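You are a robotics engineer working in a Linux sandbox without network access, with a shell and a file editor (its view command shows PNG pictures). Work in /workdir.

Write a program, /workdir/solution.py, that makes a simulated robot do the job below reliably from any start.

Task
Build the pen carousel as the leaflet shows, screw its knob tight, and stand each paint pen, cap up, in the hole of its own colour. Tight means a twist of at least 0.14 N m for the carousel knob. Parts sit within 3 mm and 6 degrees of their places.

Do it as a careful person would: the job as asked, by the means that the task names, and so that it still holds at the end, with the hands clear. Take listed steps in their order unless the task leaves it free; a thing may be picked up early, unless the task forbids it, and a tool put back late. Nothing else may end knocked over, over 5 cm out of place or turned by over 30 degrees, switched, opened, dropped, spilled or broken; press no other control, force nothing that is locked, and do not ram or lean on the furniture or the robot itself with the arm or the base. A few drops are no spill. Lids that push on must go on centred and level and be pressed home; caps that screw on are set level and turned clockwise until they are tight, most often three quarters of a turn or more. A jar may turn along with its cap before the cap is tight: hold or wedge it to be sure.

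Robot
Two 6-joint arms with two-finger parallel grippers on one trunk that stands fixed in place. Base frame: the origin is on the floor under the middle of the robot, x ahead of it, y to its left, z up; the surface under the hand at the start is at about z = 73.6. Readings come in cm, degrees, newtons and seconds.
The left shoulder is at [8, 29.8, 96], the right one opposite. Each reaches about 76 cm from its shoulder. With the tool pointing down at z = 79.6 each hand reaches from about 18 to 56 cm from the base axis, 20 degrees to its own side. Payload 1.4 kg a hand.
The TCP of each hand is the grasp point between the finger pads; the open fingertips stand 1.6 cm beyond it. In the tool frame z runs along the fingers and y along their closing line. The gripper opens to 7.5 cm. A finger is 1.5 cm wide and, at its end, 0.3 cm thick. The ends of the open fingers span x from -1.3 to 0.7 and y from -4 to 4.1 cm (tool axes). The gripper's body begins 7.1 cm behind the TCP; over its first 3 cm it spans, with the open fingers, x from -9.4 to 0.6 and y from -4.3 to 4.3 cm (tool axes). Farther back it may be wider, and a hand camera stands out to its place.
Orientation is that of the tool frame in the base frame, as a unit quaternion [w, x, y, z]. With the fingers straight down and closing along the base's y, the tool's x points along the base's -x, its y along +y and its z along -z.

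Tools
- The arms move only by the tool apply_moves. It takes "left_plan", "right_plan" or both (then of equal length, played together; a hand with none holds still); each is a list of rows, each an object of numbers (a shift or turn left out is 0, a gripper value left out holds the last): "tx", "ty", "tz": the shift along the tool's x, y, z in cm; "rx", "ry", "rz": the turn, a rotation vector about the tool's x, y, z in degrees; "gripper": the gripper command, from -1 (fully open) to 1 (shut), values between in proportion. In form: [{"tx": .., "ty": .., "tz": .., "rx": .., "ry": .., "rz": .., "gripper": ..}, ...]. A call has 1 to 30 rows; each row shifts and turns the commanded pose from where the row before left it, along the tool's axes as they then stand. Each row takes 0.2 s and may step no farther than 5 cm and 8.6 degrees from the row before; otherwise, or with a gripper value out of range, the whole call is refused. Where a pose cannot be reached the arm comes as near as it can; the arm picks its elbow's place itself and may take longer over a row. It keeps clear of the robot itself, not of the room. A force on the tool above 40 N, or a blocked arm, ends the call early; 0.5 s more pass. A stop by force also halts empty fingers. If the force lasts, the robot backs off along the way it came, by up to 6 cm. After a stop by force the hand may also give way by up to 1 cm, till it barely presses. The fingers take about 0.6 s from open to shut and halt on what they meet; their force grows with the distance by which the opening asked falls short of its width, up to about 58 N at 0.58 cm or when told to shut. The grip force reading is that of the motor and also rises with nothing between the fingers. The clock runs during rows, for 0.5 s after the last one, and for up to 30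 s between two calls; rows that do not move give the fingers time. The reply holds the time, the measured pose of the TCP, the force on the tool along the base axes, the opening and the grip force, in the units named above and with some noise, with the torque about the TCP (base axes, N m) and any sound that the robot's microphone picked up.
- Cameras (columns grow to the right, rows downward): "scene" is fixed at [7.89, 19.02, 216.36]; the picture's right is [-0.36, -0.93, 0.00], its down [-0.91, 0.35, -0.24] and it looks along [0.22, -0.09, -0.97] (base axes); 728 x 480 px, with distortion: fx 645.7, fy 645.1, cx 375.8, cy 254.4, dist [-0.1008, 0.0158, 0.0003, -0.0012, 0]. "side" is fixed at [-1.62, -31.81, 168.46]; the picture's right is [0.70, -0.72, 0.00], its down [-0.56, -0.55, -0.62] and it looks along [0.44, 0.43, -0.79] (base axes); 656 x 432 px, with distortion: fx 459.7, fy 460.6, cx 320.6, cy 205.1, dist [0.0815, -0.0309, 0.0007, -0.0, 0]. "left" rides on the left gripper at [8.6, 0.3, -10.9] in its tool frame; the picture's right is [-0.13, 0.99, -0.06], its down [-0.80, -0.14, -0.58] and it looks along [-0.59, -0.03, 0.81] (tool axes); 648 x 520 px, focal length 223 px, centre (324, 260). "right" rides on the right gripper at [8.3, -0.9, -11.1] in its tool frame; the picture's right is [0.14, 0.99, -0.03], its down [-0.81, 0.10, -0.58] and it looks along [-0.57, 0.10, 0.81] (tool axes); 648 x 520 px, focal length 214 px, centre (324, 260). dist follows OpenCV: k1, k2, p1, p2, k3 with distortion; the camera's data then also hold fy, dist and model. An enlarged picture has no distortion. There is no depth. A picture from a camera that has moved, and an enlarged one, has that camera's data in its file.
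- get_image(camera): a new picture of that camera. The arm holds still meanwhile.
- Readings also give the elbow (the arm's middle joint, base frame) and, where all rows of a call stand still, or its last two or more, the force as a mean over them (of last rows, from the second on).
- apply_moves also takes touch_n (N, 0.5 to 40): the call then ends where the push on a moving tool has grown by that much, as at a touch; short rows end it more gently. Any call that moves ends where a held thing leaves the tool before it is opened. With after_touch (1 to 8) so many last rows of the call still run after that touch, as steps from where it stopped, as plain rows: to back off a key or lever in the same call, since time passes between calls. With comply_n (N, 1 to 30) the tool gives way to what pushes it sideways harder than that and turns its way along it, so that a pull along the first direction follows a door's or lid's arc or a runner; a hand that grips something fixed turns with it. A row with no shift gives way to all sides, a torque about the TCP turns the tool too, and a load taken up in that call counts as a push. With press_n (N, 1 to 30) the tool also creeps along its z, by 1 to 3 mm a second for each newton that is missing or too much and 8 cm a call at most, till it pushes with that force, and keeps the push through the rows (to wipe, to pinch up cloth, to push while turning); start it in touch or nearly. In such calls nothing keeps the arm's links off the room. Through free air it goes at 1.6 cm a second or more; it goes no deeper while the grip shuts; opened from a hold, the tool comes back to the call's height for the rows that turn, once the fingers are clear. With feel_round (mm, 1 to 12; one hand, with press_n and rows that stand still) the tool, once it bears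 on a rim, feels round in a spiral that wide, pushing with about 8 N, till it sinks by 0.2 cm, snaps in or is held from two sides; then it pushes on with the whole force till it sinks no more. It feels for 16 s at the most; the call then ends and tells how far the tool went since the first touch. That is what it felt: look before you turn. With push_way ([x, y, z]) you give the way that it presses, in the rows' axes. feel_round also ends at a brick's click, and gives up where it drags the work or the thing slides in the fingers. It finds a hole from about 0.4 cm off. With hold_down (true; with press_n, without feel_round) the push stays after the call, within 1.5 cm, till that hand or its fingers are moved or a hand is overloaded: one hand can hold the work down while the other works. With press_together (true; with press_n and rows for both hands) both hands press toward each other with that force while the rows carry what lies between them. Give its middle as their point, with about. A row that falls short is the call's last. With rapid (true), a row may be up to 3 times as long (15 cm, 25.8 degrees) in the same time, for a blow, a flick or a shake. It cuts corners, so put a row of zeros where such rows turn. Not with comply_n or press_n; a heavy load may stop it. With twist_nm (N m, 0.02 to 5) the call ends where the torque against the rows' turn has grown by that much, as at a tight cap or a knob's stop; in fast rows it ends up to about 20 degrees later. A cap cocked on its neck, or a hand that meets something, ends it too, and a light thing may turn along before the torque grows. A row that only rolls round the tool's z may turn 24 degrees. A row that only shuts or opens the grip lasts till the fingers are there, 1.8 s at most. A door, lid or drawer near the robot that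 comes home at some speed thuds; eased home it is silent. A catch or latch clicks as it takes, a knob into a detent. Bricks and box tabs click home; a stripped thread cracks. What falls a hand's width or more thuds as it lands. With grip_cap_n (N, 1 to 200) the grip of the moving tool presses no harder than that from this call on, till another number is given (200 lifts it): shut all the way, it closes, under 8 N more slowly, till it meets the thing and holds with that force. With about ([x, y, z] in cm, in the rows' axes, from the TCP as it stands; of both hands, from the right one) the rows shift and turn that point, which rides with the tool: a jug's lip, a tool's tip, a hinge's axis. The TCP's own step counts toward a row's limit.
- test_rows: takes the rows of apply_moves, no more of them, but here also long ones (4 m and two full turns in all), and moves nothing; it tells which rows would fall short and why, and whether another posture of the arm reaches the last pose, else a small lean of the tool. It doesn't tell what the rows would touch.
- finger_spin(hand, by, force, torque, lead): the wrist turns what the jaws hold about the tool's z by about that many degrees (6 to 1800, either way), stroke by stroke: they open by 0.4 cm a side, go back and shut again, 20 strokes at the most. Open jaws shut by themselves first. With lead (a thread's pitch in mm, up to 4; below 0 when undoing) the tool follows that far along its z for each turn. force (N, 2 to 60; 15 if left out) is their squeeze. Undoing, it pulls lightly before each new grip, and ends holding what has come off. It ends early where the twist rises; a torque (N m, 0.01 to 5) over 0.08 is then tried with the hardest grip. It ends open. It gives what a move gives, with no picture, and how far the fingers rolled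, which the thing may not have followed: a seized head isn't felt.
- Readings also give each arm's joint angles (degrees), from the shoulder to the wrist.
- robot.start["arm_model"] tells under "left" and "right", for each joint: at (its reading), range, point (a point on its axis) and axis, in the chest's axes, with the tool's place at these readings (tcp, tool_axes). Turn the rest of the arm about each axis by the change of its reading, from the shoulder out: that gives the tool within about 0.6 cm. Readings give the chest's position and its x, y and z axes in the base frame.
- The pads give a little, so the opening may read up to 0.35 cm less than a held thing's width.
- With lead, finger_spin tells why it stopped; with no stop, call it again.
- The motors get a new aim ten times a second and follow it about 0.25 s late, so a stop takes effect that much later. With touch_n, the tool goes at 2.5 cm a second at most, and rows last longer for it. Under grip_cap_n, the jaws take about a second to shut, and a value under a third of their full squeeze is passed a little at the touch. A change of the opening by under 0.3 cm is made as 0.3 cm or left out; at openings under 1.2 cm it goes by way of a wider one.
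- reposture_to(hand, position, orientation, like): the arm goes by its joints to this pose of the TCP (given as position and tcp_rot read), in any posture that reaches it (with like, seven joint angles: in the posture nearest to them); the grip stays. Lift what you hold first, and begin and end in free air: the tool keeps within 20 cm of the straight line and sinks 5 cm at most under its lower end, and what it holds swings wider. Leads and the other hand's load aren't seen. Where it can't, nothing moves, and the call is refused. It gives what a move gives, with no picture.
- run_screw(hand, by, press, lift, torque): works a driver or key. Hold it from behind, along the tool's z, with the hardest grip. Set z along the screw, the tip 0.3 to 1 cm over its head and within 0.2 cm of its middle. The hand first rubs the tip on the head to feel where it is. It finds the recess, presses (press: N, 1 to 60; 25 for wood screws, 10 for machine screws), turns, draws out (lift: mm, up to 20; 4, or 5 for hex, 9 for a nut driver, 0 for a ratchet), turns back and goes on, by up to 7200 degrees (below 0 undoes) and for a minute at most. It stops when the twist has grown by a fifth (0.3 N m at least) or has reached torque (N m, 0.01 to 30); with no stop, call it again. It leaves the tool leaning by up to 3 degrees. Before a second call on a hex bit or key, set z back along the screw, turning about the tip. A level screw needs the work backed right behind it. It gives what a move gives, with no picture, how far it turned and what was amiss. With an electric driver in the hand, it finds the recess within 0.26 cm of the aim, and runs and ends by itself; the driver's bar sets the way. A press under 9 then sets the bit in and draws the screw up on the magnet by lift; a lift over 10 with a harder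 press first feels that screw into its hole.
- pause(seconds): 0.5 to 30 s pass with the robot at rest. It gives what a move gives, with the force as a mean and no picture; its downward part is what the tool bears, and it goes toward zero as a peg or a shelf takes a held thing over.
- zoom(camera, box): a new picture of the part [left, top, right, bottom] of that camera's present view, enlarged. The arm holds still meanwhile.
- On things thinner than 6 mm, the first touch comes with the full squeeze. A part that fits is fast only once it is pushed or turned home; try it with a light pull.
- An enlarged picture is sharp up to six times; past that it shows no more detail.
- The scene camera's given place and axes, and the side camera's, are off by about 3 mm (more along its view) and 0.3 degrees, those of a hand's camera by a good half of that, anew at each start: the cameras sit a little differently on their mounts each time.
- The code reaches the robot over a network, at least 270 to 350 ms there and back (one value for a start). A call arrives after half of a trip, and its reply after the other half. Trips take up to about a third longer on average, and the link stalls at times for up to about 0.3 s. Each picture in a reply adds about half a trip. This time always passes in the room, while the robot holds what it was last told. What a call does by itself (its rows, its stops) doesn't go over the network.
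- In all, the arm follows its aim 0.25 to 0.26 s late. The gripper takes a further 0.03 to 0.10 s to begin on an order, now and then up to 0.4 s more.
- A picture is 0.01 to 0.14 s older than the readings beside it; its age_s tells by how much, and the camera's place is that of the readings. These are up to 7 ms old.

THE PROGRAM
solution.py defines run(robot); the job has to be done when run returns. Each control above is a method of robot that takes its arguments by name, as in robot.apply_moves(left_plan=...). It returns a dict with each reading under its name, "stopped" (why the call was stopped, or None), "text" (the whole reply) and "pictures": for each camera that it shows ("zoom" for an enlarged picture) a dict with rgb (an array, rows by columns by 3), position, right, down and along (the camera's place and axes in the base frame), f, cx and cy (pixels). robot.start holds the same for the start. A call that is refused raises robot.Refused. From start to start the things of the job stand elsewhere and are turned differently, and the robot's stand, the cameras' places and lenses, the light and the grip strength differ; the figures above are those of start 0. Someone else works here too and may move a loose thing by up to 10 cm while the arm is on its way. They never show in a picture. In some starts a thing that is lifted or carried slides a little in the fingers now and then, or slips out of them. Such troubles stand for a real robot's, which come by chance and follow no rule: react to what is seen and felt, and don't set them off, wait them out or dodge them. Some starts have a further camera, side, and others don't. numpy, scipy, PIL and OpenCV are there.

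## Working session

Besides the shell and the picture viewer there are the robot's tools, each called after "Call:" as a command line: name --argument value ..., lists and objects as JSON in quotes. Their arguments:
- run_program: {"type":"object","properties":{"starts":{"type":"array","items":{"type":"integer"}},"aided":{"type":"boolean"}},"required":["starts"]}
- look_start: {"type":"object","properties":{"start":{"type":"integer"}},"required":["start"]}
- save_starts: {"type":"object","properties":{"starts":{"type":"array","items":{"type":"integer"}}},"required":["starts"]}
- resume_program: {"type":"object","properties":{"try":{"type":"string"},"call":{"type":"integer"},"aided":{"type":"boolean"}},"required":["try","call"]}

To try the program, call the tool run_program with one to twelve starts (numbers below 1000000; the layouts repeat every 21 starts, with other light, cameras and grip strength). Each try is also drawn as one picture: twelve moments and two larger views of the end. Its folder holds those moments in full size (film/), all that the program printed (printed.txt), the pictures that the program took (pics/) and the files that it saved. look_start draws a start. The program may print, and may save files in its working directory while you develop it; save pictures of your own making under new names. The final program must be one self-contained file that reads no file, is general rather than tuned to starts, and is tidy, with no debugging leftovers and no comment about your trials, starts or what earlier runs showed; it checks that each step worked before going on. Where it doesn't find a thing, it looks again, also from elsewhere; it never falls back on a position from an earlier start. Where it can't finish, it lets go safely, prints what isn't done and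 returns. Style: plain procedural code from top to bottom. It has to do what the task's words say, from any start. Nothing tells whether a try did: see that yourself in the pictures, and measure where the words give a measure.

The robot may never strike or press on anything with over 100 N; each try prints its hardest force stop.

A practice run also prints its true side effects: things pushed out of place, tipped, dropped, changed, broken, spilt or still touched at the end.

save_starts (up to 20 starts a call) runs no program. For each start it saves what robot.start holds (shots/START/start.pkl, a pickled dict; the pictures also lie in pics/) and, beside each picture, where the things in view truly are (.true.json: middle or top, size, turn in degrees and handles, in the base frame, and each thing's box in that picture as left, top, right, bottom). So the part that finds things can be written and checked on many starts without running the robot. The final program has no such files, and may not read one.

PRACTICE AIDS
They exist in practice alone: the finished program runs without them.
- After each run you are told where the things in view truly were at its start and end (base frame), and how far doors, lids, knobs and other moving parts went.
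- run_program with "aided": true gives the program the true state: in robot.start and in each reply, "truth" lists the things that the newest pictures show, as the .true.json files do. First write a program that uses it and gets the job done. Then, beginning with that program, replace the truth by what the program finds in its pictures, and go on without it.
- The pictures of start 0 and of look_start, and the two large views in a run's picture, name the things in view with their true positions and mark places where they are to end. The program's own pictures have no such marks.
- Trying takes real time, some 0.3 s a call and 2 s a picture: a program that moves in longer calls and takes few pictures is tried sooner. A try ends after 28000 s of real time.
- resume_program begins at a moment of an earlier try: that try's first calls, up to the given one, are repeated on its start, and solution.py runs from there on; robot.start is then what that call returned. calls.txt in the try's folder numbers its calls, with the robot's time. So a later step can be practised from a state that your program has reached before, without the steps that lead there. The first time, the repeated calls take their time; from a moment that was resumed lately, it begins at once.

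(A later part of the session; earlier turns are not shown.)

Call:
run_program --starts '[21,22,23,24,25,26,27,28,29,30,31,32]' --aided true

```text
start 21: the program ran to its end; ended at 130 s after 76 calls; force stops 0; side effects: none; picture: runs/006_start21/film.png
truly, at the start (base frame, cm): thrust bearing middle [35.2, 16.2, 75.3], turned 35.0 degrees; pen tray middle [51.8, 28.0, 75.8], turned 15.0 degrees; short spacer middle [34.3, 11.7, 75.5], turned 39.0 degrees; colour wheel middle [47.7, -6.0, 76.1], turned -146.0 degrees; long spacer middle [34.3, 21.0, 76.0], turned 82.0 degrees; nib dish middle [29.8, 27.8, 75.5], turned 86.0 degrees; brass collar middle [33.2, 5.5, 75.3], turned 163.0 degrees; red paint pen middle [57.7, 44.0, 81.9], turned 124.0 degrees; orange paint pen middle [61.7, 41.0, 81.9], turned -54.0 degrees; yellow paint pen middle [53.8, 47.1, 81.9], turned -20.0 degrees; green paint pen middle [40.0, -22.2, 81.9], turned 115.0 degrees; teal paint pen middle [50.9, -23.9, 81.9], turned -70.0 degrees; blue paint pen middle [41.5, -26.9, 81.9], turned 111.0 degrees; purple paint pen middle [50.8, 43.2, 81.9], turned 168.0 degrees; pink paint pen middle [44.7, -20.7, 81.9], turned -1.0 degrees; brown paint pen middle [54.7, 40.1, 81.9], turned -113.0 degrees
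truly, at the end (base frame, cm): thrust bearing middle [35.2, 16.2, 75.3], turned 35.0 degrees; pen tray middle [51.8, 28.0, 75.8], turned 15.0 degrees; short spacer middle [34.3, 11.7, 75.5], turned 39.0 degrees; colour wheel middle [47.7, -6.0, 76.1], turned -146.0 degrees; long spacer middle [34.3, 21.0, 76.0], turned 82.0 degrees; nib dish middle [29.8, 27.8, 75.5], turned 86.0 degrees; brass collar middle [33.2, 5.5, 75.3], turned 163.0 degrees; red paint pen middle [57.7, 44.0, 81.9], turned 124.0 degrees; orange paint pen middle [61.7, 41.0, 81.9], turned -54.0 degrees; yellow paint pen middle [53.8, 47.1, 81.9], turned -20.0 degrees; green paint pen middle [40.0, -22.2, 81.9], turned 115.0 degrees; teal paint pen middle [50.9, -23.9, 81.9], turned -70.0 degrees; blue paint pen middle [41.5, -26.9, 81.9], turned 111.0 degrees; purple paint pen middle [50.8, 43.2, 81.9], turned 168.0 degrees; pink paint pen middle [44.7, -20.7, 81.9], turned -1.0 degrees; brown paint pen middle [54.7, 40.1, 81.9], turned -113.0 degrees

start 22: the program ran to its end; ended at 130 s after 72 calls; force stops 0; side effects: none; picture: runs/006_start22/film.png
truly, at the start (base frame, cm): thrust bearing middle [38.0, 0.6, 74.8], turned 76.0 degrees; pen tray middle [50.8, 17.6, 75.4], turned 29.0 degrees; short spacer middle [25.9, 9.9, 74.1], turned 108.0 degrees; colour wheel middle [58.1, -16.7, 75.7], turned -154.0 degrees; long spacer middle [36.1, 5.5, 75.6], turned -128.0 degrees; nib dish middle [32.7, 25.0, 75.1], turned 15.0 degrees; brass collar middle [37.9, -3.0, 74.8], turned 102.0 degrees; red paint pen middle [54.3, -31.3, 81.4], turned -102.0 degrees; orange paint pen middle [46.9, 37.6, 81.4], turned 159.0 degrees; yellow paint pen middle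 [59.2, -30.7, 81.4], turned 29.0 degrees; green paint pen middle [37.3, 35.3, 81.4], turned 120.0 degrees; teal paint pen middle [59.9, -35.6, 81.4], turned -92.0 degrees; blue paint pen middle [64.8, -35.0, 81.4], turned 45.0 degrees; purple paint pen middle [42.1, 36.4, 81.4], turned -61.0 degrees; pink paint pen middle [43.3, 31.6, 81.4], turned -178.0 degrees; brown paint pen middle [48.1, 32.8, 81.4], turned 83.0 degrees
truly, at the end (base frame, cm): thrust bearing middle [38.0, 0.6, 74.8], turned 76.0 degrees; pen tray middle [50.8, 17.6, 75.4], turned 29.0 degrees; short spacer middle [25.9, 9.9, 74.1], turned 108.0 degrees; colour wheel middle [58.1, -16.7, 75.7], turned -154.0 degrees; long spacer middle [36.1, 5.5, 75.6], turned -128.0 degrees; nib dish middle [32.7, 25.0, 75.1], turned 15.0 degrees; brass collar middle [37.9, -3.0, 74.8], turned 102.0 degrees; red paint pen middle [54.3, -31.3, 81.4], turned -102.0 degrees; orange paint pen middle [46.9, 37.6, 81.4], turned 159.0 degrees; yellow paint pen middle [59.2, -30.7, 81.4], turned 29.0 degrees; green paint pen middle [37.3, 35.3, 81.4], turned 120.0 degrees; teal paint pen middle [59.9, -35.6, 81.4], turned -92.0 degrees; blue paint pen middle [64.8, -35.0, 81.4], turned 45.0 degrees; purple paint pen middle [42.1, 36.4, 81.4], turned -61.0 degrees; pink paint pen middle [43.3, 31.6, 81.4], turned -178.0 degrees; brown paint pen middle [48.1, 32.8, 81.4], turned 83.0 degrees

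start 23: the program ran to its end; ended at 124 s after 76 calls; force stops 0; side effects: none; picture: runs/006_start23/film.png
truly, at the start (base frame, cm): thrust bearing middle [27.5, 30.5, 74.8], turned -70.0 degrees; pen tray middle [45.9, 44.1, 75.4], turned 102.0 degrees; short spacer middle [31.7, 36.3, 75.1], turned -67.0 degrees; colour wheel middle [46.5, 9.5, 75.7], turned 65.0 degrees; long spacer middle [29.1, 34.2, 75.6], turned 4.0 degrees; nib dish middle [23.3, 17.6, 75.1], turned 51.0 degrees; brass collar middle [26.3, 41.1, 74.8], turned -164.0 degrees; red paint pen middle [45.2, -4.8, 81.8], turned 139.0 degrees; orange paint pen middle [51.4, -8.9, 81.8], turned -14.0 degrees; yellow paint pen middle [33.7, 55.5, 81.8], turned -30.0 degrees; green paint pen middle [33.4, 60.7, 81.8], turned -29.0 degrees; teal paint pen middle [50.3, -3.8, 81.8], turned 100.0 degrees; blue paint pen middle [38.6, 60.9, 81.8], turned 29.0 degrees; purple paint pen middle [55.5, -2.7, 81.8], turned -117.0 degrees; pink paint pen middle [46.3, -9.9, 81.8], turned -120.0 degrees; brown paint pen middle [43.9, 61.2, 81.8], turned 77.0 degrees
truly, at the end (base frame, cm): thrust bearing middle [27.5, 30.5, 74.8], turned -70.0 degrees; pen tray middle [45.9, 44.1, 75.4], turned 102.0 degrees; short spacer middle [31.7, 36.3, 75.1], turned -67.0 degrees; colour wheel middle [46.5, 9.5, 75.7], turned 65.0 degrees; long spacer middle [29.1, 34.2, 75.6], turned 4.0 degrees; nib dish middle [23.3, 17.6, 75.1], turned 51.0 degrees; brass collar middle [26.3, 41.1, 74.8], turned -164.0 degrees; red paint pen middle [45.2, -4.8, 81.8], turned 139.0 degrees; orange paint pen middle [51.4, -8.9, 81.8], turned -14.0 degrees; yellow paint pen middle [33.7,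 55.5, 81.8], turned -30.0 degrees; green paint pen middle [33.4, 60.7, 81.8], turned -29.0 degrees; teal paint pen middle [50.3, -3.8, 81.8], turned 100.0 degrees; blue paint pen middle [38.6, 60.9, 81.8], turned 29.0 degrees; purple paint pen middle [55.5, -2.7, 81.8], turned -117.0 degrees; pink paint pen middle [46.3, -9.9, 81.8], turned -120.0 degrees; brown paint pen middle [43.9, 61.2, 81.8], turned 77.0 degrees

start 24: the program ran to its end; ended at 133 s after 74 calls; force stops 0; side effects: none; picture: runs/006_start24/film.png
truly, at the start (base frame, cm): thrust bearing middle [32.3, 21.9, 75.0], turned -162.0 degrees; pen tray middle [53.3, 5.3, 75.6], turned 58.0 degrees; short spacer middle [53.1, -21.3, 75.3], turned -128.0 degrees; colour wheel middle [46.5, 36.6, 75.9], turned 121.0 degrees; long spacer middle [32.5, 25.9, 75.8], turned -110.0 degrees; nib dish middle [23.9, 26.7, 75.0], turned -125.0 degrees; brass collar middle [33.1, 16.3, 75.0], turned 15.0 degrees; red paint pen middle [40.7, 56.4, 82.1], turned 11.0 degrees; orange paint pen middle [48.4, -10.3, 82.1], turned 112.0 degrees; yellow paint pen middle [59.0, -11.0, 82.1], turned 97.0 degrees; green paint pen middle [58.7, -16.3, 82.1], turned -42.0 degrees; teal paint pen middle [45.5, 50.5, 82.1], turned 7.0 degrees; blue paint pen middle [51.3, 55.3, 82.1], turned -114.0 degrees; purple paint pen middle [48.0, -15.6, 82.1], turned 71.0 degrees; pink paint pen middle [46.0, 55.8, 82.1], turned -126.0 degrees; brown paint pen middle [53.4, -15.9, 82.1], turned 167.0 degrees
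truly, at the end (base frame, cm): thrust bearing middle [32.3, 21.9, 75.0], turned -162.0 degrees; pen tray middle [53.3, 5.3, 75.6], turned 58.0 degrees; short spacer middle [53.1, -21.3, 75.3], turned -128.0 degrees; colour wheel middle [46.5, 36.6, 75.9], turned 121.0 degrees; long spacer middle [32.5, 25.9, 75.8], turned -110.0 degrees; nib dish middle [23.9, 26.7, 75.0], turned -125.0 degrees; brass collar middle [33.1, 16.3, 75.0], turned 15.0 degrees; red paint pen middle [40.7, 56.4, 82.1], turned 11.0 degrees; orange paint pen middle [48.4, -10.3, 82.1], turned 112.0 degrees; yellow paint pen middle [59.0, -11.0, 82.1], turned 97.0 degrees; green paint pen middle [58.7, -16.3, 82.1], turned -42.0 degrees; teal paint pen middle [45.5, 50.5, 82.1], turned 7.0 degrees; blue paint pen middle [51.3, 55.3, 82.1], turned -114.0 degrees; purple paint pen middle [48.0, -15.6, 82.1], turned 71.0 degrees; pink paint pen middle [46.0, 55.8, 82.1], turned -126.0 degrees; brown paint pen middle [53.4, -15.9, 82.1], turned 167.0 degrees

start 25: the program ran to its end; ended at 121 s after 73 calls; force stops 0; side effects: none; picture: runs/006_start25/film.png
truly, at the start (base frame, cm): thrust bearing middle [36.6, 22.9, 74.8], turned -53.0 degrees; pen tray middle [54.7, 25.5, 75.3], turned -120.0 degrees; short spacer middle [45.0, 20.6, 75.0], turned -33.0 degrees; colour wheel middle [54.4, -4.2, 75.6], turned 3.0 degrees; long spacer middle [37.0, -6.7, 75.5], turned -110.0 degrees; nib dish middle [44.0, 35.5, 75.0], turned -172.0 degrees; brass collar middle [38.6, 4.6, 74.8], turned -86.0 degrees; red paint pen middle [53.2, 41.6, 81.0], turned 4.0 degrees; orange paint pen middle [54.2, -19.1, 81.0], turned -123.0 degrees; yellow paint pen middle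 [53.4, 46.2, 81.0], turned -30.0 degrees; green paint pen middle [58.0, -21.6, 81.0], turned 143.0 degrees; teal paint pen middle [55.5, -25.5, 81.0], turned 101.0 degrees; blue paint pen middle [48.7, 46.4, 81.0], turned 30.0 degrees; purple paint pen middle [51.6, -22.9, 81.0], turned 55.0 degrees; pink paint pen middle [57.8, 41.5, 81.0], turned -116.0 degrees; brown paint pen middle [47.7, -20.4, 81.0], turned 35.0 degrees
truly, at the end (base frame, cm): thrust bearing middle [36.6, 22.9, 74.8], turned -53.0 degrees; pen tray middle [54.7, 25.5, 75.3], turned -120.0 degrees; short spacer middle [45.0, 20.6, 75.0], turned -33.0 degrees; colour wheel middle [54.4, -4.2, 75.6], turned 3.0 degrees; long spacer middle [37.0, -6.7, 75.5], turned -110.0 degrees; nib dish middle [44.0, 35.5, 75.0], turned -172.0 degrees; brass collar middle [38.6, 4.6, 74.8], turned -86.0 degrees; red paint pen middle [53.2, 41.6, 81.0], turned 4.0 degrees; orange paint pen middle [54.2, -19.1, 81.0], turned -123.0 degrees; yellow paint pen middle [53.4, 46.2, 81.0], turned -30.0 degrees; green paint pen middle [58.0, -21.6, 81.0], turned 143.0 degrees; teal paint pen middle [55.5, -25.5, 81.0], turned 101.0 degrees; blue paint pen middle [48.7, 46.4, 81.0], turned 30.0 degrees; purple paint pen middle [51.6, -22.9, 81.0], turned 55.0 degrees; pink paint pen middle [57.8, 41.5, 81.0], turned -116.0 degrees; brown paint pen middle [47.7, -20.4, 81.0], turned 35.0 degrees

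start 26: the program ran to its end; ended at 130 s after 73 calls; force stops 0; side effects: none; picture: runs/006_start26/film.png
truly, at the start (base frame, cm): thrust bearing middle [39.1, -1.8, 75.5], turned 123.0 degrees; pen tray middle [60.5, 9.6, 76.1], turned -93.0 degrees; short spacer middle [36.0, -43.0, 74.6], turned -31.0 degrees; colour wheel middle [49.7, -21.8, 76.4], turned 37.0 degrees; long spacer middle [41.3, 10.5, 76.3], turned -119.0 degrees; nib dish middle [39.8, 21.5, 75.8], turned 13.0 degrees; brass collar middle [37.0, -5.3, 75.5], turned 155.0 degrees; red paint pen middle [42.3, -34.3, 82.3], turned 57.0 degrees; orange paint pen middle [47.0, -39.6, 82.3], turned 10.0 degrees; yellow paint pen middle [65.9, 31.3, 82.3], turned -118.0 degrees; green paint pen middle [60.3, 26.8, 82.3], turned 115.0 degrees; teal paint pen middle [55.9, 32.4, 82.3], turned 126.0 degrees; blue paint pen middle [55.3, 27.4, 82.3], turned -77.0 degrees; purple paint pen middle [52.0, -39.9, 82.3], turned 37.0 degrees; pink paint pen middle [42.0, -39.3, 82.3], turned -37.0 degrees; brown paint pen middle [47.3, -34.6, 82.3], turned 121.0 degrees
truly, at the end (base frame, cm): thrust bearing middle [39.1, -1.8, 75.5], turned 123.0 degrees; pen tray middle [60.5, 9.6, 76.1], turned -93.0 degrees; short spacer middle [36.0, -43.0, 74.6], turned -31.0 degrees; colour wheel middle [49.7, -21.8, 76.4], turned 37.0 degrees; long spacer middle [41.3, 10.5, 76.3], turned -119.0 degrees; nib dish middle [39.8, 21.5, 75.8], turned 13.0 degrees; brass collar middle [37.0, -5.3, 75.5], turned 155.0 degrees; red paint pen middle [42.3, -34.3, 82.3], turned 57.0 degrees; orange paint pen middle [47.0, -39.6, 82.3], turned 10.0 degrees; yellow paint pen middle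 [65.9, 31.3, 82.3], turned -118.0 degrees; green paint pen middle [60.3, 26.8, 82.3], turned 115.0 degrees; teal paint pen middle [55.9, 32.4, 82.3], turned 126.0 degrees; blue paint pen middle [55.3, 27.4, 82.3], turned -77.0 degrees; purple paint pen middle [52.0, -39.9, 82.3], turned 37.0 degrees; pink paint pen middle [42.0, -39.3, 82.3], turned -37.0 degrees; brown paint pen middle [47.3, -34.6, 82.3], turned 121.0 degrees

start 27: the program ran to its end; ended at 131 s after 75 calls; force stops 0; side effects: none; picture: runs/006_start27/film.png
truly, at the start (base frame, cm): thrust bearing middle [37.3, 0.7, 75.0], turned -141.0 degrees; pen tray middle [48.0, 18.6, 75.6], turned 169.0 degrees; short spacer middle [67.8, -22.8, 74.3], turned 91.0 degrees; colour wheel middle [53.4, -15.5, 75.9], turned 103.0 degrees; long spacer middle [38.0, 10.1, 75.8], turned 148.0 degrees; nib dish middle [29.5, 6.2, 75.3], turned 136.0 degrees; brass collar middle [36.5, -6.7, 75.0], turned -101.0 degrees; red paint pen middle [59.6, -32.3, 81.3], turned 62.0 degrees; orange paint pen middle [44.2, 38.2, 81.3], turned -58.0 degrees; yellow paint pen middle [41.6, 32.1, 81.3], turned -132.0 degrees; green paint pen middle [46.0, 33.9, 81.3], turned -153.0 degrees; teal paint pen middle [50.2, -27.7, 81.3], turned -52.0 degrees; blue paint pen middle [54.9, -27.7, 81.3], turned 8.0 degrees; purple paint pen middle [50.3, -32.3, 81.3], turned -92.0 degrees; pink paint pen middle [39.9, 36.4, 81.3], turned 36.0 degrees; brown paint pen middle [54.9, -32.3, 81.3], turned -179.0 degrees
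truly, at the end (base frame, cm): thrust bearing middle [37.3, 0.7, 75.0], turned -141.0 degrees; pen tray middle [48.0, 18.6, 75.6], turned 169.0 degrees; short spacer middle [67.8, -22.8, 74.3], turned 91.0 degrees; colour wheel middle [53.4, -15.5, 75.9], turned 103.0 degrees; long spacer middle [38.0, 10.1, 75.8], turned 148.0 degrees; nib dish middle [29.5, 6.2, 75.3], turned 136.0 degrees; brass collar middle [36.5, -6.7, 75.0], turned -101.0 degrees; red paint pen middle [59.6, -32.3, 81.3], turned 62.0 degrees; orange paint pen middle [44.2, 38.2, 81.3], turned -58.0 degrees; yellow paint pen middle [41.6, 32.1, 81.3], turned -132.0 degrees; green paint pen middle [46.0, 33.9, 81.3], turned -153.0 degrees; teal paint pen middle [50.2, -27.7, 81.3], turned -52.0 degrees; blue paint pen middle [54.9, -27.7, 81.3], turned 8.0 degrees; purple paint pen middle [50.3, -32.3, 81.3], turned -92.0 degrees; pink paint pen middle [39.9, 36.4, 81.3], turned 36.0 degrees; brown paint pen middle [54.9, -32.3, 81.3], turned -179.0 degrees

start 28: the program ran to its end; ended at 126 s after 74 calls; force stops 0; side effects: none; picture: runs/006_start28/film.png
truly, at the start (base frame, cm): thrust bearing middle [31.1, 21.3, 76.6], turned 57.0 degrees; pen tray middle [50.7, 2.0, 77.2], turned -163.0 degrees; short spacer middle [30.1, -7.0, 75.7], turned -166.0 degrees; colour wheel middle [44.0, 36.1, 77.5], turned -123.0 degrees; long spacer middle [33.4, 27.7, 77.4], turned 3.0 degrees; nib dish middle [24.5, 32.7, 76.9], turned 26.0 degrees; brass collar middle [33.3, 11.4, 76.6], turned 141.0 degrees; red paint pen middle [50.0, -16.4, 83.0], turned 33.0 degrees; orange paint pen middle [48.0, -12.1, 83.0], turned -151.0 degrees; yellow paint pen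 middle [58.7, -12.4, 83.0], turned 11.0 degrees; green paint pen middle [54.4, -14.4, 83.0], turned -162.0 degrees; teal paint pen middle [40.1, 46.6, 83.0], turned -131.0 degrees; blue paint pen middle [41.5, 53.2, 83.0], turned 165.0 degrees; purple paint pen middle [56.7, -8.1, 83.0], turned 95.0 degrees; pink paint pen middle [33.5, 48.1, 83.0], turned -156.0 degrees; brown paint pen middle [36.1, 44.0, 83.0], turned 153.0 degrees
truly, at the end (base frame, cm): thrust bearing middle [31.1, 21.3, 76.6], turned 57.0 degrees; pen tray middle [50.7, 2.0, 77.2], turned -163.0 degrees; short spacer middle [30.1, -7.0, 75.7], turned -166.0 degrees; colour wheel middle [44.0, 36.1, 77.5], turned -123.0 degrees; long spacer middle [33.4, 27.7, 77.4], turned 3.0 degrees; nib dish middle [24.5, 32.7, 76.9], turned 26.0 degrees; brass collar middle [33.3, 11.4, 76.6], turned 141.0 degrees; red paint pen middle [50.0, -16.4, 83.0], turned 33.0 degrees; orange paint pen middle [48.0, -12.1, 83.0], turned -151.0 degrees; yellow paint pen middle [58.7, -12.4, 83.0], turned 11.0 degrees; green paint pen middle [54.4, -14.4, 83.0], turned -162.0 degrees; teal paint pen middle [40.1, 46.6, 83.0], turned -131.0 degrees; blue paint pen middle [41.5, 53.2, 83.0], turned 165.0 degrees; purple paint pen middle [56.7, -8.1, 83.0], turned 95.0 degrees; pink paint pen middle [33.5, 48.1, 83.0], turned -156.0 degrees; brown paint pen middle [36.1, 44.0, 83.0], turned 153.0 degrees

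start 29: the program ran to its end; ended at 122 s after 73 calls; force stops 0; side effects: none; picture: runs/006_start29/film.png
truly, at the start (base frame, cm): thrust bearing middle [33.1, 7.3, 75.1], turned -1.0 degrees; pen tray middle [49.5, -14.1, 75.6], turned 180.0 degrees; short spacer middle [39.2, -11.0, 75.4], turned 127.0 degrees; colour wheel middle [51.8, 20.3, 75.9], turned 180.0 degrees; long spacer middle [40.5, 12.4, 75.8], turned 117.0 degrees; nib dish middle [27.6, -10.9, 75.4], turned 61.0 degrees; brass collar middle [31.8, -5.3, 75.1], turned 24.0 degrees; red paint pen middle [44.4, -33.3, 81.5], turned 75.0 degrees; orange paint pen middle [47.3, 35.4, 81.5], turned -125.0 degrees; yellow paint pen middle [51.9, 36.9, 81.5], turned -98.0 degrees; green paint pen middle [53.3, 32.3, 81.5], turned -12.0 degrees; teal paint pen middle [48.8, 30.9, 81.5], turned -100.0 degrees; blue paint pen middle [42.8, -28.8, 81.5], turned -38.0 degrees; purple paint pen middle [48.8, -31.7, 81.5], turned -95.0 degrees; pink paint pen middle [47.2, -27.2, 81.5], turned 84.0 degrees; brown paint pen middle [44.3, 29.4, 81.5], turned -64.0 degrees
truly, at the end (base frame, cm): thrust bearing middle [33.1, 7.3, 75.1], turned -1.0 degrees; pen tray middle [49.5, -14.1, 75.6], turned 180.0 degrees; short spacer middle [39.2, -11.0, 75.4], turned 127.0 degrees; colour wheel middle [51.8, 20.3, 75.9], turned 180.0 degrees; long spacer middle [40.5, 12.4, 75.8], turned 117.0 degrees; nib dish middle [27.6, -10.9, 75.4], turned 61.0 degrees; brass collar middle [31.8, -5.3, 75.1], turned 24.0 degrees; red paint pen middle [44.4, -33.3, 81.5], turned 75.0 degrees; orange paint pen middle [47.3, 35.4, 81.5], turned -125.0 degrees; yellow paint pen middle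 [51.9, 36.9, 81.5], turned -98.0 degrees; green paint pen middle [53.3, 32.3, 81.5], turned -12.0 degrees; teal paint pen middle [48.8, 30.9, 81.5], turned -100.0 degrees; blue paint pen middle [42.8, -28.8, 81.5], turned -38.0 degrees; purple paint pen middle [48.8, -31.7, 81.5], turned -95.0 degrees; pink paint pen middle [47.2, -27.2, 81.5], turned 84.0 degrees; brown paint pen middle [44.3, 29.4, 81.5], turned -64.0 degrees

start 30: the program ran to its end; ended at 129 s after 74 calls; force stops 0; side effects: none; picture: runs/006_start30/film.png
truly, at the start (base frame, cm): thrust bearing middle [36.1, 9.3, 75.9], turned 52.0 degrees; pen tray middle [53.8, 18.0, 76.5], turned 14.0 degrees; short spacer middle [36.5, -2.4, 76.2], turned 153.0 degrees; colour wheel middle [55.7, -14.7, 76.8], turned -180.0 degrees; long spacer middle [32.3, -25.5, 76.7], turned -15.0 degrees; nib dish middle [27.5, 3.0, 75.6], turned -147.0 degrees; brass collar middle [38.2, 13.8, 75.9], turned 87.0 degrees; red paint pen middle [45.6, -29.7, 82.9], turned 70.0 degrees; orange paint pen middle [50.6, 39.7, 82.9], turned 5.0 degrees; yellow paint pen middle [55.7, 38.7, 82.9], turned 143.0 degrees; green paint pen middle [49.5, 34.6, 82.9], turned 76.0 degrees; teal paint pen middle [59.8, 32.5, 82.9], turned -177.0 degrees; blue paint pen middle [46.6, -24.6, 82.9], turned 156.0 degrees; purple paint pen middle [51.7, -25.6, 82.9], turned 49.0 degrees; pink paint pen middle [54.7, 33.5, 82.9], turned 58.0 degrees; brown paint pen middle [40.4, -28.7, 82.9], turned 175.0 degrees
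truly, at the end (base frame, cm): thrust bearing middle [36.1, 9.3, 75.9], turned 52.0 degrees; pen tray middle [53.8, 18.0, 76.5], turned 14.0 degrees; short spacer middle [36.5, -2.4, 76.2], turned 153.0 degrees; colour wheel middle [55.7, -14.7, 76.8], turned -180.0 degrees; long spacer middle [32.3, -25.5, 76.7], turned -15.0 degrees; nib dish middle [27.5, 3.0, 75.6], turned -147.0 degrees; brass collar middle [38.2, 13.8, 75.9], turned 87.0 degrees; red paint pen middle [45.6, -29.7, 82.9], turned 70.0 degrees; orange paint pen middle [50.6, 39.7, 82.9], turned 5.0 degrees; yellow paint pen middle [55.7, 38.7, 82.9], turned 143.0 degrees; green paint pen middle [49.5, 34.6, 82.9], turned 76.0 degrees; teal paint pen middle [59.8, 32.5, 82.9], turned -177.0 degrees; blue paint pen middle [46.6, -24.6, 82.9], turned 156.0 degrees; purple paint pen middle [51.7, -25.6, 82.9], turned 49.0 degrees; pink paint pen middle [54.7, 33.5, 82.9], turned 58.0 degrees; brown paint pen middle [40.4, -28.7, 82.9], turned 175.0 degrees

start 31: the program ran to its end; ended at 132 s after 76 calls; force stops 0; side effects: none; picture: runs/006_start31/film.png
truly, at the start (base frame, cm): thrust bearing middle [36.2, 18.3, 75.8], turned 111.0 degrees; pen tray middle [46.5, -4.6, 76.3], turned -1.0 degrees; short spacer middle [29.6, -10.5, 76.0], turned 106.0 degrees; colour wheel middle [53.1, 27.3, 76.6], turned 133.0 degrees; long spacer middle [37.2, 24.7, 76.5], turned 29.0 degrees; nib dish middle [27.0, 6.6, 76.0], turned -124.0 degrees; brass collar middle [34.0, 8.1, 75.8], turned -23.0 degrees; red paint pen middle [43.0, -18.0, 82.1], turned -161.0 degrees; orange paint pen middle [48.2, -22.2, 82.1], turned 74.0 degrees; yellow paint pen middle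 [52.4, -17.0, 82.1], turned -79.0 degrees; green paint pen middle [47.6, 47.1, 82.1], turned -93.0 degrees; teal paint pen middle [53.6, 44.0, 82.1], turned -62.0 degrees; blue paint pen middle [56.6, 50.0, 82.1], turned 43.0 degrees; purple paint pen middle [43.5, -22.7, 82.1], turned 130.0 degrees; pink paint pen middle [58.1, 45.5, 82.1], turned 156.0 degrees; brown paint pen middle [52.1, 48.5, 82.1], turned -143.0 degrees
truly, at the end (base frame, cm): thrust bearing middle [36.2, 18.3, 75.8], turned 111.0 degrees; pen tray middle [46.5, -4.6, 76.3], turned -1.0 degrees; short spacer middle [29.6, -10.5, 76.0], turned 106.0 degrees; colour wheel middle [53.1, 27.3, 76.6], turned 133.0 degrees; long spacer middle [37.2, 24.7, 76.5], turned 29.0 degrees; nib dish middle [27.0, 6.6, 76.0], turned -124.0 degrees; brass collar middle [34.0, 8.1, 75.8], turned -23.0 degrees; red paint pen middle [43.0, -18.0, 82.1], turned -161.0 degrees; orange paint pen middle [48.2, -22.2, 82.1], turned 74.0 degrees; yellow paint pen middle [52.4, -17.0, 82.1], turned -79.0 degrees; green paint pen middle [47.6, 47.1, 82.1], turned -93.0 degrees; teal paint pen middle [53.6, 44.0, 82.1], turned -62.0 degrees; blue paint pen middle [56.6, 50.0, 82.1], turned 43.0 degrees; purple paint pen middle [43.5, -22.7, 82.1], turned 130.0 degrees; pink paint pen middle [58.1, 45.5, 82.1], turned 156.0 degrees; brown paint pen middle [52.1, 48.5, 82.1], turned -143.0 degrees

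start 32: the program ran to its end; ended at 126 s after 75 calls; force stops 0; side effects: none; picture: runs/006_start32/film.png
truly, at the start (base frame, cm): thrust bearing middle [39.6, 0.7, 75.1], turned 68.0 degrees; pen tray middle [54.5, -17.3, 75.8], turned 77.0 degrees; short spacer middle [65.2, -32.7, 75.4], turned 61.0 degrees; colour wheel middle [49.8, 16.8, 76.1], turned -165.0 degrees; long spacer middle [36.9, 8.3, 76.0], turned -63.0 degrees; nib dish middle [30.5, 2.6, 75.4], turned 109.0 degrees; brass collar middle [38.5, -8.6, 75.1], turned 78.0 degrees; red paint pen middle [52.5, 29.6, 82.0], turned -105.0 degrees; orange paint pen middle [58.4, -34.0, 82.0], turned 101.0 degrees; yellow paint pen middle [57.8, -28.9, 82.0], turned -66.0 degrees; green paint pen middle [42.6, 35.4, 82.0], turned 95.0 degrees; teal paint pen middle [53.8, -39.7, 82.0], turned -17.0 degrees; blue paint pen middle [42.2, 30.2, 82.0], turned -71.0 degrees; purple paint pen middle [52.8, 34.7, 82.0], turned 112.0 degrees; pink paint pen middle [47.4, 29.9, 82.0], turned 130.0 degrees; brown paint pen middle [52.7, -29.4, 82.0], turned -4.0 degrees
truly, at the end (base frame, cm): thrust bearing middle [39.6, 0.7, 75.1], turned 68.0 degrees; pen tray middle [54.5, -17.3, 75.8], turned 77.0 degrees; short spacer middle [65.2, -32.7, 75.4], turned 61.0 degrees; colour wheel middle [49.8, 16.8, 76.1], turned -165.0 degrees; long spacer middle [36.9, 8.3, 76.0], turned -63.0 degrees; nib dish middle [30.5, 2.6, 75.4], turned 109.0 degrees; brass collar middle [38.5, -8.6, 75.1], turned 78.0 degrees; red paint pen middle [52.5, 29.6, 82.0], turned -105.0 degrees; orange paint pen middle [58.4, -34.0, 82.0], turned 101.0 degrees; yellow paint pen middle [57.8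, -28.9, 82.0], turned -66.0 degrees; green paint pen middle [42.6, 35.4, 82.0], turned 95.0 degrees; teal paint pen middle [53.8, -39.7, 82.0], turned -17.0 degrees; blue paint pen middle [42.2, 30.2, 82.0], turned -71.0 degrees; purple paint pen middle [52.8, 34.7, 82.0], turned 112.0 degrees; pink paint pen middle [47.4, 29.9, 82.0], turned 130.0 degrees; brown paint pen middle [52.7, -29.4, 82.0], turned -4.0 degrees
```

```bash
cat /tmp/mon.txt | tr '\n' ';'
```

```text
0 210;3 333;6 397;12 531;15 600;15 619;24 826;27 899;33 1068;33 1099;24 920;21 866;15 730;12 649;12 657;0 388;
```

Call:
run_program --starts '[33,34,35,36,37,38,39,40]' --aided true

```text
start 33: the program ran to its end; ended at 123 s after 73 calls; force stops 0; side effects: none; picture: runs/007_start33/film.png
truly, at the start (base frame, cm): thrust bearing middle [34.3, 7.7, 75.6], turned -58.0 degrees; pen tray middle [55.6, 17.6, 76.1], turned 173.0 degrees; short spacer middle [36.6, -2.4, 75.9], turned -65.0 degrees; colour wheel middle [53.1, -12.8, 76.4], turned 156.0 degrees; long spacer middle [37.1, 14.4, 76.3], turned -129.0 degrees; nib dish middle [35.9, 29.3, 75.9], turned -110.0 degrees; brass collar middle [37.4, -31.2, 75.6], turned 128.0 degrees; red paint pen middle [53.9, 36.9, 82.0], turned 88.0 degrees; orange paint pen middle [47.6, -26.4, 82.0], turned -45.0 degrees; yellow paint pen middle [49.1, 37.1, 82.0], turned 63.0 degrees; green paint pen middle [43.5, -28.7, 82.0], turned -167.0 degrees; teal paint pen middle [50.0, -30.6, 82.0], turned -137.0 degrees; blue paint pen middle [53.7, 32.1, 82.0], turned -109.0 degrees; purple paint pen middle [54.1, -28.3, 82.0], turned 24.0 degrees; pink paint pen middle [58.7, 36.7, 82.0], turned -119.0 degrees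; brown paint pen middle [51.8, -24.1, 82.0], turned -148.0 degrees
truly, at the end (base frame, cm): thrust bearing middle [34.3, 7.7, 75.6], turned -58.0 degrees; pen tray middle [55.6, 17.6, 76.1], turned 173.0 degrees; short spacer middle [36.6, -2.4, 75.9], turned -65.0 degrees; colour wheel middle [53.1, -12.8, 76.4], turned 156.0 degrees; long spacer middle [37.1, 14.4, 76.3], turned -129.0 degrees; nib dish middle [35.9, 29.3, 75.9], turned -110.0 degrees; brass collar middle [37.4, -31.2, 75.6], turned 128.0 degrees; red paint pen middle [53.9, 36.9, 82.0], turned 88.0 degrees; orange paint pen middle [47.6, -26.4, 82.0], turned -45.0 degrees; yellow paint pen middle [49.1, 37.1, 82.0], turned 63.0 degrees; green paint pen middle [43.5, -28.7, 82.0], turned -167.0 degrees; teal paint pen middle [50.0, -30.6, 82.0], turned -137.0 degrees; blue paint pen middle [53.7, 32.1, 82.0], turned -109.0 degrees; purple paint pen middle [54.1, -28.3, 82.0], turned 24.0 degrees; pink paint pen middle [58.7, 36.7, 82.0], turned -119.0 degrees; brown paint pen middle [51.8, -24.1, 82.0], turned -148.0 degrees

start 34: the program ran to its end; ended at 125 s after 73 calls; force stops 0; side effects: none; picture: runs/007_start34/film.png
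truly, at the start (base frame, cm): thrust bearing middle [40.2, 11.7, 74.8], turned -52.0 degrees; pen tray middle [50.9, -10.5, 75.4], turned 180.0 degrees; short spacer middle [39.2, -34.5, 74.0], turned 102.0 degrees; colour wheel middle [55.8, 20.5, 75.7], turned 90.0 degrees; long spacer middle [39.3, 16.0, 75.6], turned 136.0 degrees; nib dish middle [38.2, -0.5, 75.1], turned 149.0 degrees; brass collar middle [42.6, 15.4, 74.8], turned 16.0 degrees; red paint pen middle [52.9, 36.5, 81.2], turned 166.0 degrees; orange paint pen middle [47.4, -21.5, 81.2], turned -101.0 degrees; yellow paint pen middle [63.6, 36.8, 81.2], turned 133.0 degrees; green paint pen middle [52.0, -22.8, 81.2], turned 28.0 degrees; teal paint pen middle [44.9, -30.7, 81.2], turned 70.0 degrees; blue paint pen middle [49.5, -32.0, 81.2], turned 131.0 degrees; purple paint pen middle [54.9, 40.9, 81.2], turned -72.0 degrees; pink paint pen middle [57.3, 34.5, 81.2], turned -60.0 degrees; brown paint pen middle [46.2, -26.1, 81.2], turned -59.0 degrees
truly, at the end (base frame, cm): thrust bearing middle [40.2, 11.7, 74.8], turned -52.0 degrees; pen tray middle [50.9, -10.5, 75.4], turned 180.0 degrees; short spacer middle [39.2, -34.5, 74.0], turned 102.0 degrees; colour wheel middle [55.8, 20.5, 75.7], turned 90.0 degrees; long spacer middle [39.3, 16.0, 75.6], turned 136.0 degrees; nib dish middle [38.2, -0.5, 75.1], turned 149.0 degrees; brass collar middle [42.6, 15.4, 74.8], turned 16.0 degrees; red paint pen middle [52.9, 36.5, 81.2], turned 166.0 degrees; orange paint pen middle [47.4, -21.5, 81.2], turned -101.0 degrees; yellow paint pen middle [63.6, 36.8, 81.2], turned 133.0 degrees; green paint pen middle [52.0, -22.8, 81.2], turned 28.0 degrees; teal paint pen middle [44.9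, -30.7, 81.2], turned 70.0 degrees; blue paint pen middle [49.5, -32.0, 81.2], turned 131.0 degrees; purple paint pen middle [54.9, 40.9, 81.2], turned -72.0 degrees; pink paint pen middle [57.3, 34.5, 81.2], turned -60.0 degrees; brown paint pen middle [46.2, -26.1, 81.2], turned -59.0 degrees

start 35: the program ran to its end; ended at 124 s after 75 calls; force stops 0; side effects: none; picture: runs/007_start35/film.png
truly, at the start (base frame, cm): thrust bearing middle [37.8, 7.1, 75.6], turned -33.0 degrees; pen tray middle [53.1, 17.8, 76.2], turned -26.0 degrees; short spacer middle [33.6, -28.8, 75.9], turned 62.0 degrees; colour wheel middle [51.2, -16.5, 76.5], turned 76.0 degrees; long spacer middle [39.3, 14.3, 76.4], turned 29.0 degrees; nib dish middle [35.0, 27.5, 75.9], turned -81.0 degrees; brass collar middle [37.4, -2.1, 75.6], turned -102.0 degrees; red paint pen middle [42.7, -29.9, 82.4], turned -35.0 degrees; orange paint pen middle [43.4, -34.9, 82.4], turned -150.0 degrees; yellow paint pen middle [47.8, -29.2, 82.4], turned 165.0 degrees; green paint pen middle [56.8, 30.1, 82.4], turned -98.0 degrees; teal paint pen middle [53.5, -33.6, 82.4], turned 144.0 degrees; blue paint pen middle [62.5, 34.5, 82.4], turned -111.0 degrees; purple paint pen middle [51.7, 30.8, 82.4], turned 164.0 degrees; pink paint pen middle [52.8, -28.5, 82.4], turned -175.0 degrees; brown paint pen middle [52.3, 35.8, 82.4], turned -18.0 degrees
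truly, at the end (base frame, cm): thrust bearing middle [37.8, 7.1, 75.6], turned -33.0 degrees; pen tray middle [53.1, 17.8, 76.2], turned -26.0 degrees; short spacer middle [33.6, -28.8, 75.9], turned 62.0 degrees; colour wheel middle [51.2, -16.5, 76.5], turned 76.0 degrees; long spacer middle [39.3, 14.3, 76.4], turned 29.0 degrees; nib dish middle [35.0, 27.5, 75.9], turned -81.0 degrees; brass collar middle [37.4, -2.1, 75.6], turned -102.0 degrees; red paint pen middle [42.7, -29.9, 82.4], turned -35.0 degrees; orange paint pen middle [43.4, -34.9, 82.4], turned -150.0 degrees; yellow paint pen middle [47.8, -29.2, 82.4], turned 165.0 degrees; green paint pen middle [56.8, 30.1, 82.4], turned -98.0 degrees; teal paint pen middle [53.5, -33.6, 82.4], turned 144.0 degrees; blue paint pen middle [62.5, 34.5, 82.4], turned -111.0 degrees; purple paint pen middle [51.7, 30.8, 82.4], turned 164.0 degrees; pink paint pen middle [52.8, -28.5, 82.4], turned -175.0 degrees; brown paint pen middle [52.3, 35.8, 82.4], turned -18.0 degrees

start 36: the program ran to its end; ended at 134 s after 75 calls; force stops 0; side effects: none; picture: runs/007_start36/film.png
truly, at the start (base frame, cm): thrust bearing middle [40.5, 7.0, 75.2], turned 27.0 degrees; pen tray middle [55.7, 24.5, 75.8], turned 80.0 degrees; short spacer middle [40.8, 15.2, 75.5], turned -114.0 degrees; colour wheel middle [46.5, -8.8, 76.1], turned -47.0 degrees; long spacer middle [31.7, -26.0, 76.0], turned 167.0 degrees; nib dish middle [32.6, 16.8, 75.5], turned 6.0 degrees; brass collar middle [36.9, 4.9, 75.2], turned -165.0 degrees; red paint pen middle [63.9, 33.5, 82.0], turned 81.0 degrees; orange paint pen middle [66.2, 38.0, 82.0], turned -151.0 degrees; yellow paint pen middle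 [57.2, 42.7, 82.0], turned 174.0 degrees; green paint pen middle [54.9, 38.2, 82.0], turned -129.0 degrees; teal paint pen middle [53.6, -24.2, 82.0], turned 114.0 degrees; blue paint pen middle [42.6, -26.8, 82.0], turned 170.0 degrees; purple paint pen middle [59.4, 35.8, 82.0], turned -14.0 degrees; pink paint pen middle [47.6, -28.0, 82.0], turned -167.0 degrees; brown paint pen middle [43.8, -21.9, 82.0], turned 148.0 degrees
truly, at the end (base frame, cm): thrust bearing middle [40.5, 7.0, 75.2], turned 27.0 degrees; pen tray middle [55.7, 24.5, 75.8], turned 80.0 degrees; short spacer middle [40.8, 15.2, 75.5], turned -114.0 degrees; colour wheel middle [46.5, -8.8, 76.1], turned -47.0 degrees; long spacer middle [31.7, -26.0, 76.0], turned 167.0 degrees; nib dish middle [32.6, 16.8, 75.5], turned 6.0 degrees; brass collar middle [36.9, 4.9, 75.2], turned -165.0 degrees; red paint pen middle [63.9, 33.5, 82.0], turned 81.0 degrees; orange paint pen middle [66.2, 38.0, 82.0], turned -151.0 degrees; yellow paint pen middle [57.2, 42.7, 82.0], turned 174.0 degrees; green paint pen middle [54.9, 38.2, 82.0], turned -129.0 degrees; teal paint pen middle [53.6, -24.2, 82.0], turned 114.0 degrees; blue paint pen middle [42.6, -26.8, 82.0], turned 170.0 degrees; purple paint pen middle [59.4, 35.8, 82.0], turned -14.0 degrees; pink paint pen middle [47.6, -28.0, 82.0], turned -167.0 degrees; brown paint pen middle [43.8, -21.9, 82.0], turned 148.0 degrees

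start 37: the program ran to its end; ended at 125 s after 75 calls; force stops 0; side effects: none; picture: runs/007_start37/film.png
truly, at the start (base frame, cm): thrust bearing middle [28.6, 32.5, 74.8], turned 151.0 degrees; pen tray middle [48.0, 17.7, 75.5], turned 6.0 degrees; short spacer middle [29.4, 28.5, 75.2], turned 74.0 degrees; colour wheel middle [42.8, 48.3, 75.8], turned -159.0 degrees; long spacer middle [23.2, 36.4, 75.7], turned 89.0 degrees; nib dish middle [23.3, 45.1, 75.2], turned 20.0 degrees; brass collar middle [34.1, 38.0, 74.8], turned -154.0 degrees; red paint pen middle [39.2, 66.7, 82.0], turned 33.0 degrees; orange paint pen middle [49.6, -0.3, 82.0], turned 103.0 degrees; yellow paint pen middle [52.6, 6.7, 82.0], turned -54.0 degrees; green paint pen middle [44.4, 67.8, 82.0], turned -84.0 degrees; teal paint pen middle [54.6, 1.8, 82.0], turned 99.0 degrees; blue paint pen middle [35.1, 60.3, 82.0], turned -154.0 degrees; purple paint pen middle [57.5, 8.7, 82.0], turned -147.0 degrees; pink paint pen middle [40.3, 61.4, 82.0], turned -115.0 degrees; brown paint pen middle [34.0, 65.5, 82.0], turned 50.0 degrees
truly, at the end (base frame, cm): thrust bearing middle [28.6, 32.5, 74.8], turned 151.0 degrees; pen tray middle [48.0, 17.7, 75.5], turned 6.0 degrees; short spacer middle [29.4, 28.5, 75.2], turned 74.0 degrees; colour wheel middle [42.8, 48.3, 75.8], turned -159.0 degrees; long spacer middle [23.2, 36.4, 75.7], turned 89.0 degrees; nib dish middle [23.3, 45.1, 75.2], turned 20.0 degrees; brass collar middle [34.1, 38.0, 74.8], turned -154.0 degrees; red paint pen middle [39.2, 66.7, 82.0], turned 33.0 degrees; orange paint pen middle [49.6, -0.3, 82.0], turned 103.0 degrees; yellow paint pen middle [52.6, 6.7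, 82.0], turned -54.0 degrees; green paint pen middle [44.4, 67.8, 82.0], turned -84.0 degrees; teal paint pen middle [54.6, 1.8, 82.0], turned 99.0 degrees; blue paint pen middle [35.1, 60.3, 82.0], turned -154.0 degrees; purple paint pen middle [57.5, 8.7, 82.0], turned -147.0 degrees; pink paint pen middle [40.3, 61.4, 82.0], turned -115.0 degrees; brown paint pen middle [34.0, 65.5, 82.0], turned 50.0 degrees

start 38: the program ran to its end; ended at 128 s after 73 calls; force stops 0; side effects: none; picture: runs/007_start38/film.png
truly, at the start (base frame, cm): thrust bearing middle [35.1, 4.7, 74.9], turned 62.0 degrees; pen tray middle [53.0, 16.5, 75.5], turned 47.0 degrees; short spacer middle [43.1, -40.0, 74.1], turned -71.0 degrees; colour wheel middle [52.7, -15.4, 75.8], turned -132.0 degrees; long spacer middle [41.8, 11.7, 75.7], turned 121.0 degrees; nib dish middle [31.3, -11.2, 75.2], turned 151.0 degrees; brass collar middle [34.4, -4.3, 74.9], turned 150.0 degrees; red paint pen middle [52.9, 34.3, 81.3], turned -52.0 degrees; orange paint pen middle [48.9, -35.6, 81.3], turned -179.0 degrees; yellow paint pen middle [53.6, -35.9, 81.3], turned -79.0 degrees; green paint pen middle [49.2, -30.9, 81.3], turned 49.0 degrees; teal paint pen middle [43.5, 34.4, 81.3], turned -73.0 degrees; blue paint pen middle [48.1, 29.6, 81.3], turned 115.0 degrees; purple paint pen middle [48.2, 34.3, 81.3], turned -153.0 degrees; pink paint pen middle [53.9, -31.2, 81.3], turned -172.0 degrees; brown paint pen middle [54.2, -26.4, 81.3], turned 126.0 degrees
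truly, at the end (base frame, cm): thrust bearing middle [35.1, 4.7, 74.9], turned 62.0 degrees; pen tray middle [53.0, 16.5, 75.5], turned 47.0 degrees; short spacer middle [43.1, -40.0, 74.1], turned -71.0 degrees; colour wheel middle [52.7, -15.4, 75.8], turned -132.0 degrees; long spacer middle [41.8, 11.7, 75.7], turned 121.0 degrees; nib dish middle [31.3, -11.2, 75.2], turned 151.0 degrees; brass collar middle [34.4, -4.3, 74.9], turned 150.0 degrees; red paint pen middle [52.9, 34.3, 81.3], turned -52.0 degrees; orange paint pen middle [48.9, -35.6, 81.3], turned -179.0 degrees; yellow paint pen middle [53.6, -35.9, 81.3], turned -79.0 degrees; green paint pen middle [49.2, -30.9, 81.3], turned 49.0 degrees; teal paint pen middle [43.5, 34.4, 81.3], turned -73.0 degrees; blue paint pen middle [48.1, 29.6, 81.3], turned 115.0 degrees; purple paint pen middle [48.2, 34.3, 81.3], turned -153.0 degrees; pink paint pen middle [53.9, -31.2, 81.3], turned -172.0 degrees; brown paint pen middle [54.2, -26.4, 81.3], turned 126.0 degrees

start 39: the program ran to its end; ended at 126 s after 73 calls; force stops 0; side effects: none; picture: runs/007_start39/film.png
truly, at the start (base frame, cm): thrust bearing middle [37.2, -4.5, 75.6], turned -36.0 degrees; pen tray middle [52.0, -21.5, 76.1], turned 37.0 degrees; short spacer middle [39.5, -9.7, 75.8], turned 117.0 degrees; colour wheel middle [52.0, 10.2, 76.4], turned -80.0 degrees; long spacer middle [41.0, 2.3, 76.3], turned 84.0 degrees; nib dish middle [29.9, 1.8, 75.3], turned 51.0 degrees; brass collar middle [38.4, -40.2, 75.6], turned -12.0 degrees; red paint pen middle [50.5, -38.9, 82.0], turned -16.0 degrees; orange paint pen middle [56.2, 29.9, 82.0], turned 119.0 degrees; yellow paint pen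 middle [57.5, 25.2, 82.0], turned 118.0 degrees; green paint pen middle [47.1, -35.5, 82.0], turned -134.0 degrees; teal paint pen middle [48.2, 22.7, 82.0], turned -132.0 degrees; blue paint pen middle [52.8, 23.9, 82.0], turned -20.0 degrees; purple paint pen middle [47.1, -42.3, 82.0], turned -156.0 degrees; pink paint pen middle [43.7, -38.9, 82.0], turned 56.0 degrees; brown paint pen middle [50.5, -45.7, 82.0], turned 174.0 degrees
truly, at the end (base frame, cm): thrust bearing middle [37.2, -4.5, 75.6], turned -36.0 degrees; pen tray middle [52.0, -21.5, 76.1], turned 37.0 degrees; short spacer middle [39.5, -9.7, 75.8], turned 117.0 degrees; colour wheel middle [52.0, 10.2, 76.4], turned -80.0 degrees; long spacer middle [41.0, 2.3, 76.3], turned 84.0 degrees; nib dish middle [29.9, 1.8, 75.3], turned 51.0 degrees; brass collar middle [38.4, -40.2, 75.6], turned -12.0 degrees; red paint pen middle [50.5, -38.9, 82.0], turned -16.0 degrees; orange paint pen middle [56.2, 29.9, 82.0], turned 119.0 degrees; yellow paint pen middle [57.5, 25.2, 82.0], turned 118.0 degrees; green paint pen middle [47.1, -35.5, 82.0], turned -134.0 degrees; teal paint pen middle [48.2, 22.7, 82.0], turned -132.0 degrees; blue paint pen middle [52.8, 23.9, 82.0], turned -20.0 degrees; purple paint pen middle [47.1, -42.3, 82.0], turned -156.0 degrees; pink paint pen middle [43.7, -38.9, 82.0], turned 56.0 degrees; brown paint pen middle [50.5, -45.7, 82.0], turned 174.0 degrees

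start 40: the program ran to its end; ended at 133 s after 74 calls; force stops 0; side effects: none; picture: runs/007_start40/film.png
truly, at the start (base frame, cm): thrust bearing middle [33.9, 16.3, 76.5], turned 8.0 degrees; pen tray middle [49.3, 29.4, 77.1], turned -1.0 degrees; short spacer middle [30.6, 10.0, 76.8], turned 101.0 degrees; colour wheel middle [49.2, -3.5, 77.3], turned 13.0 degrees; long spacer middle [36.0, 24.1, 77.2], turned -49.0 degrees; nib dish middle [29.0, 18.7, 76.8], turned 17.0 degrees; brass collar middle [36.2, 9.5, 76.5], turned 163.0 degrees; red paint pen middle [51.4, -16.6, 83.0], turned 18.0 degrees; orange paint pen middle [54.3, -20.5, 83.0], turned 136.0 degrees; yellow paint pen middle [47.1, 46.9, 83.0], turned -1.0 degrees; green paint pen middle [52.0, 42.0, 83.0], turned -116.0 degrees; teal paint pen middle [42.2, 42.1, 83.0], turned 177.0 degrees; blue paint pen middle [42.2, 47.0, 83.0], turned -144.0 degrees; purple paint pen middle [47.1, 42.0, 83.0], turned 104.0 degrees; pink paint pen middle [52.0, 46.9, 83.0], turned 162.0 degrees; brown paint pen middle [43.5, -22.4, 83.0], turned -20.0 degrees
truly, at the end (base frame, cm): thrust bearing middle [33.9, 16.3, 76.5], turned 8.0 degrees; pen tray middle [49.3, 29.4, 77.1], turned -1.0 degrees; short spacer middle [30.6, 10.0, 76.8], turned 101.0 degrees; colour wheel middle [49.2, -3.5, 77.3], turned 13.0 degrees; long spacer middle [36.0, 24.1, 77.2], turned -49.0 degrees; nib dish middle [29.0, 18.7, 76.8], turned 17.0 degrees; brass collar middle [36.2, 9.5, 76.5], turned 163.0 degrees; red paint pen middle [51.4, -16.6, 83.0], turned 18.0 degrees; orange paint pen middle [54.3, -20.5, 83.0], turned 136.0 degrees; yellow paint pen middle [47.1,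 46.9, 83.0], turned -1.0 degrees; green paint pen middle [52.0, 42.0, 83.0], turned -116.0 degrees; teal paint pen middle [42.2, 42.1, 83.0], turned 177.0 degrees; blue paint pen middle [42.2, 47.0, 83.0], turned -144.0 degrees; purple paint pen middle [47.1, 42.0, 83.0], turned 104.0 degrees; pink paint pen middle [52.0, 46.9, 83.0], turned 162.0 degrees; brown paint pen middle [43.5, -22.4, 83.0], turned -20.0 degrees
```

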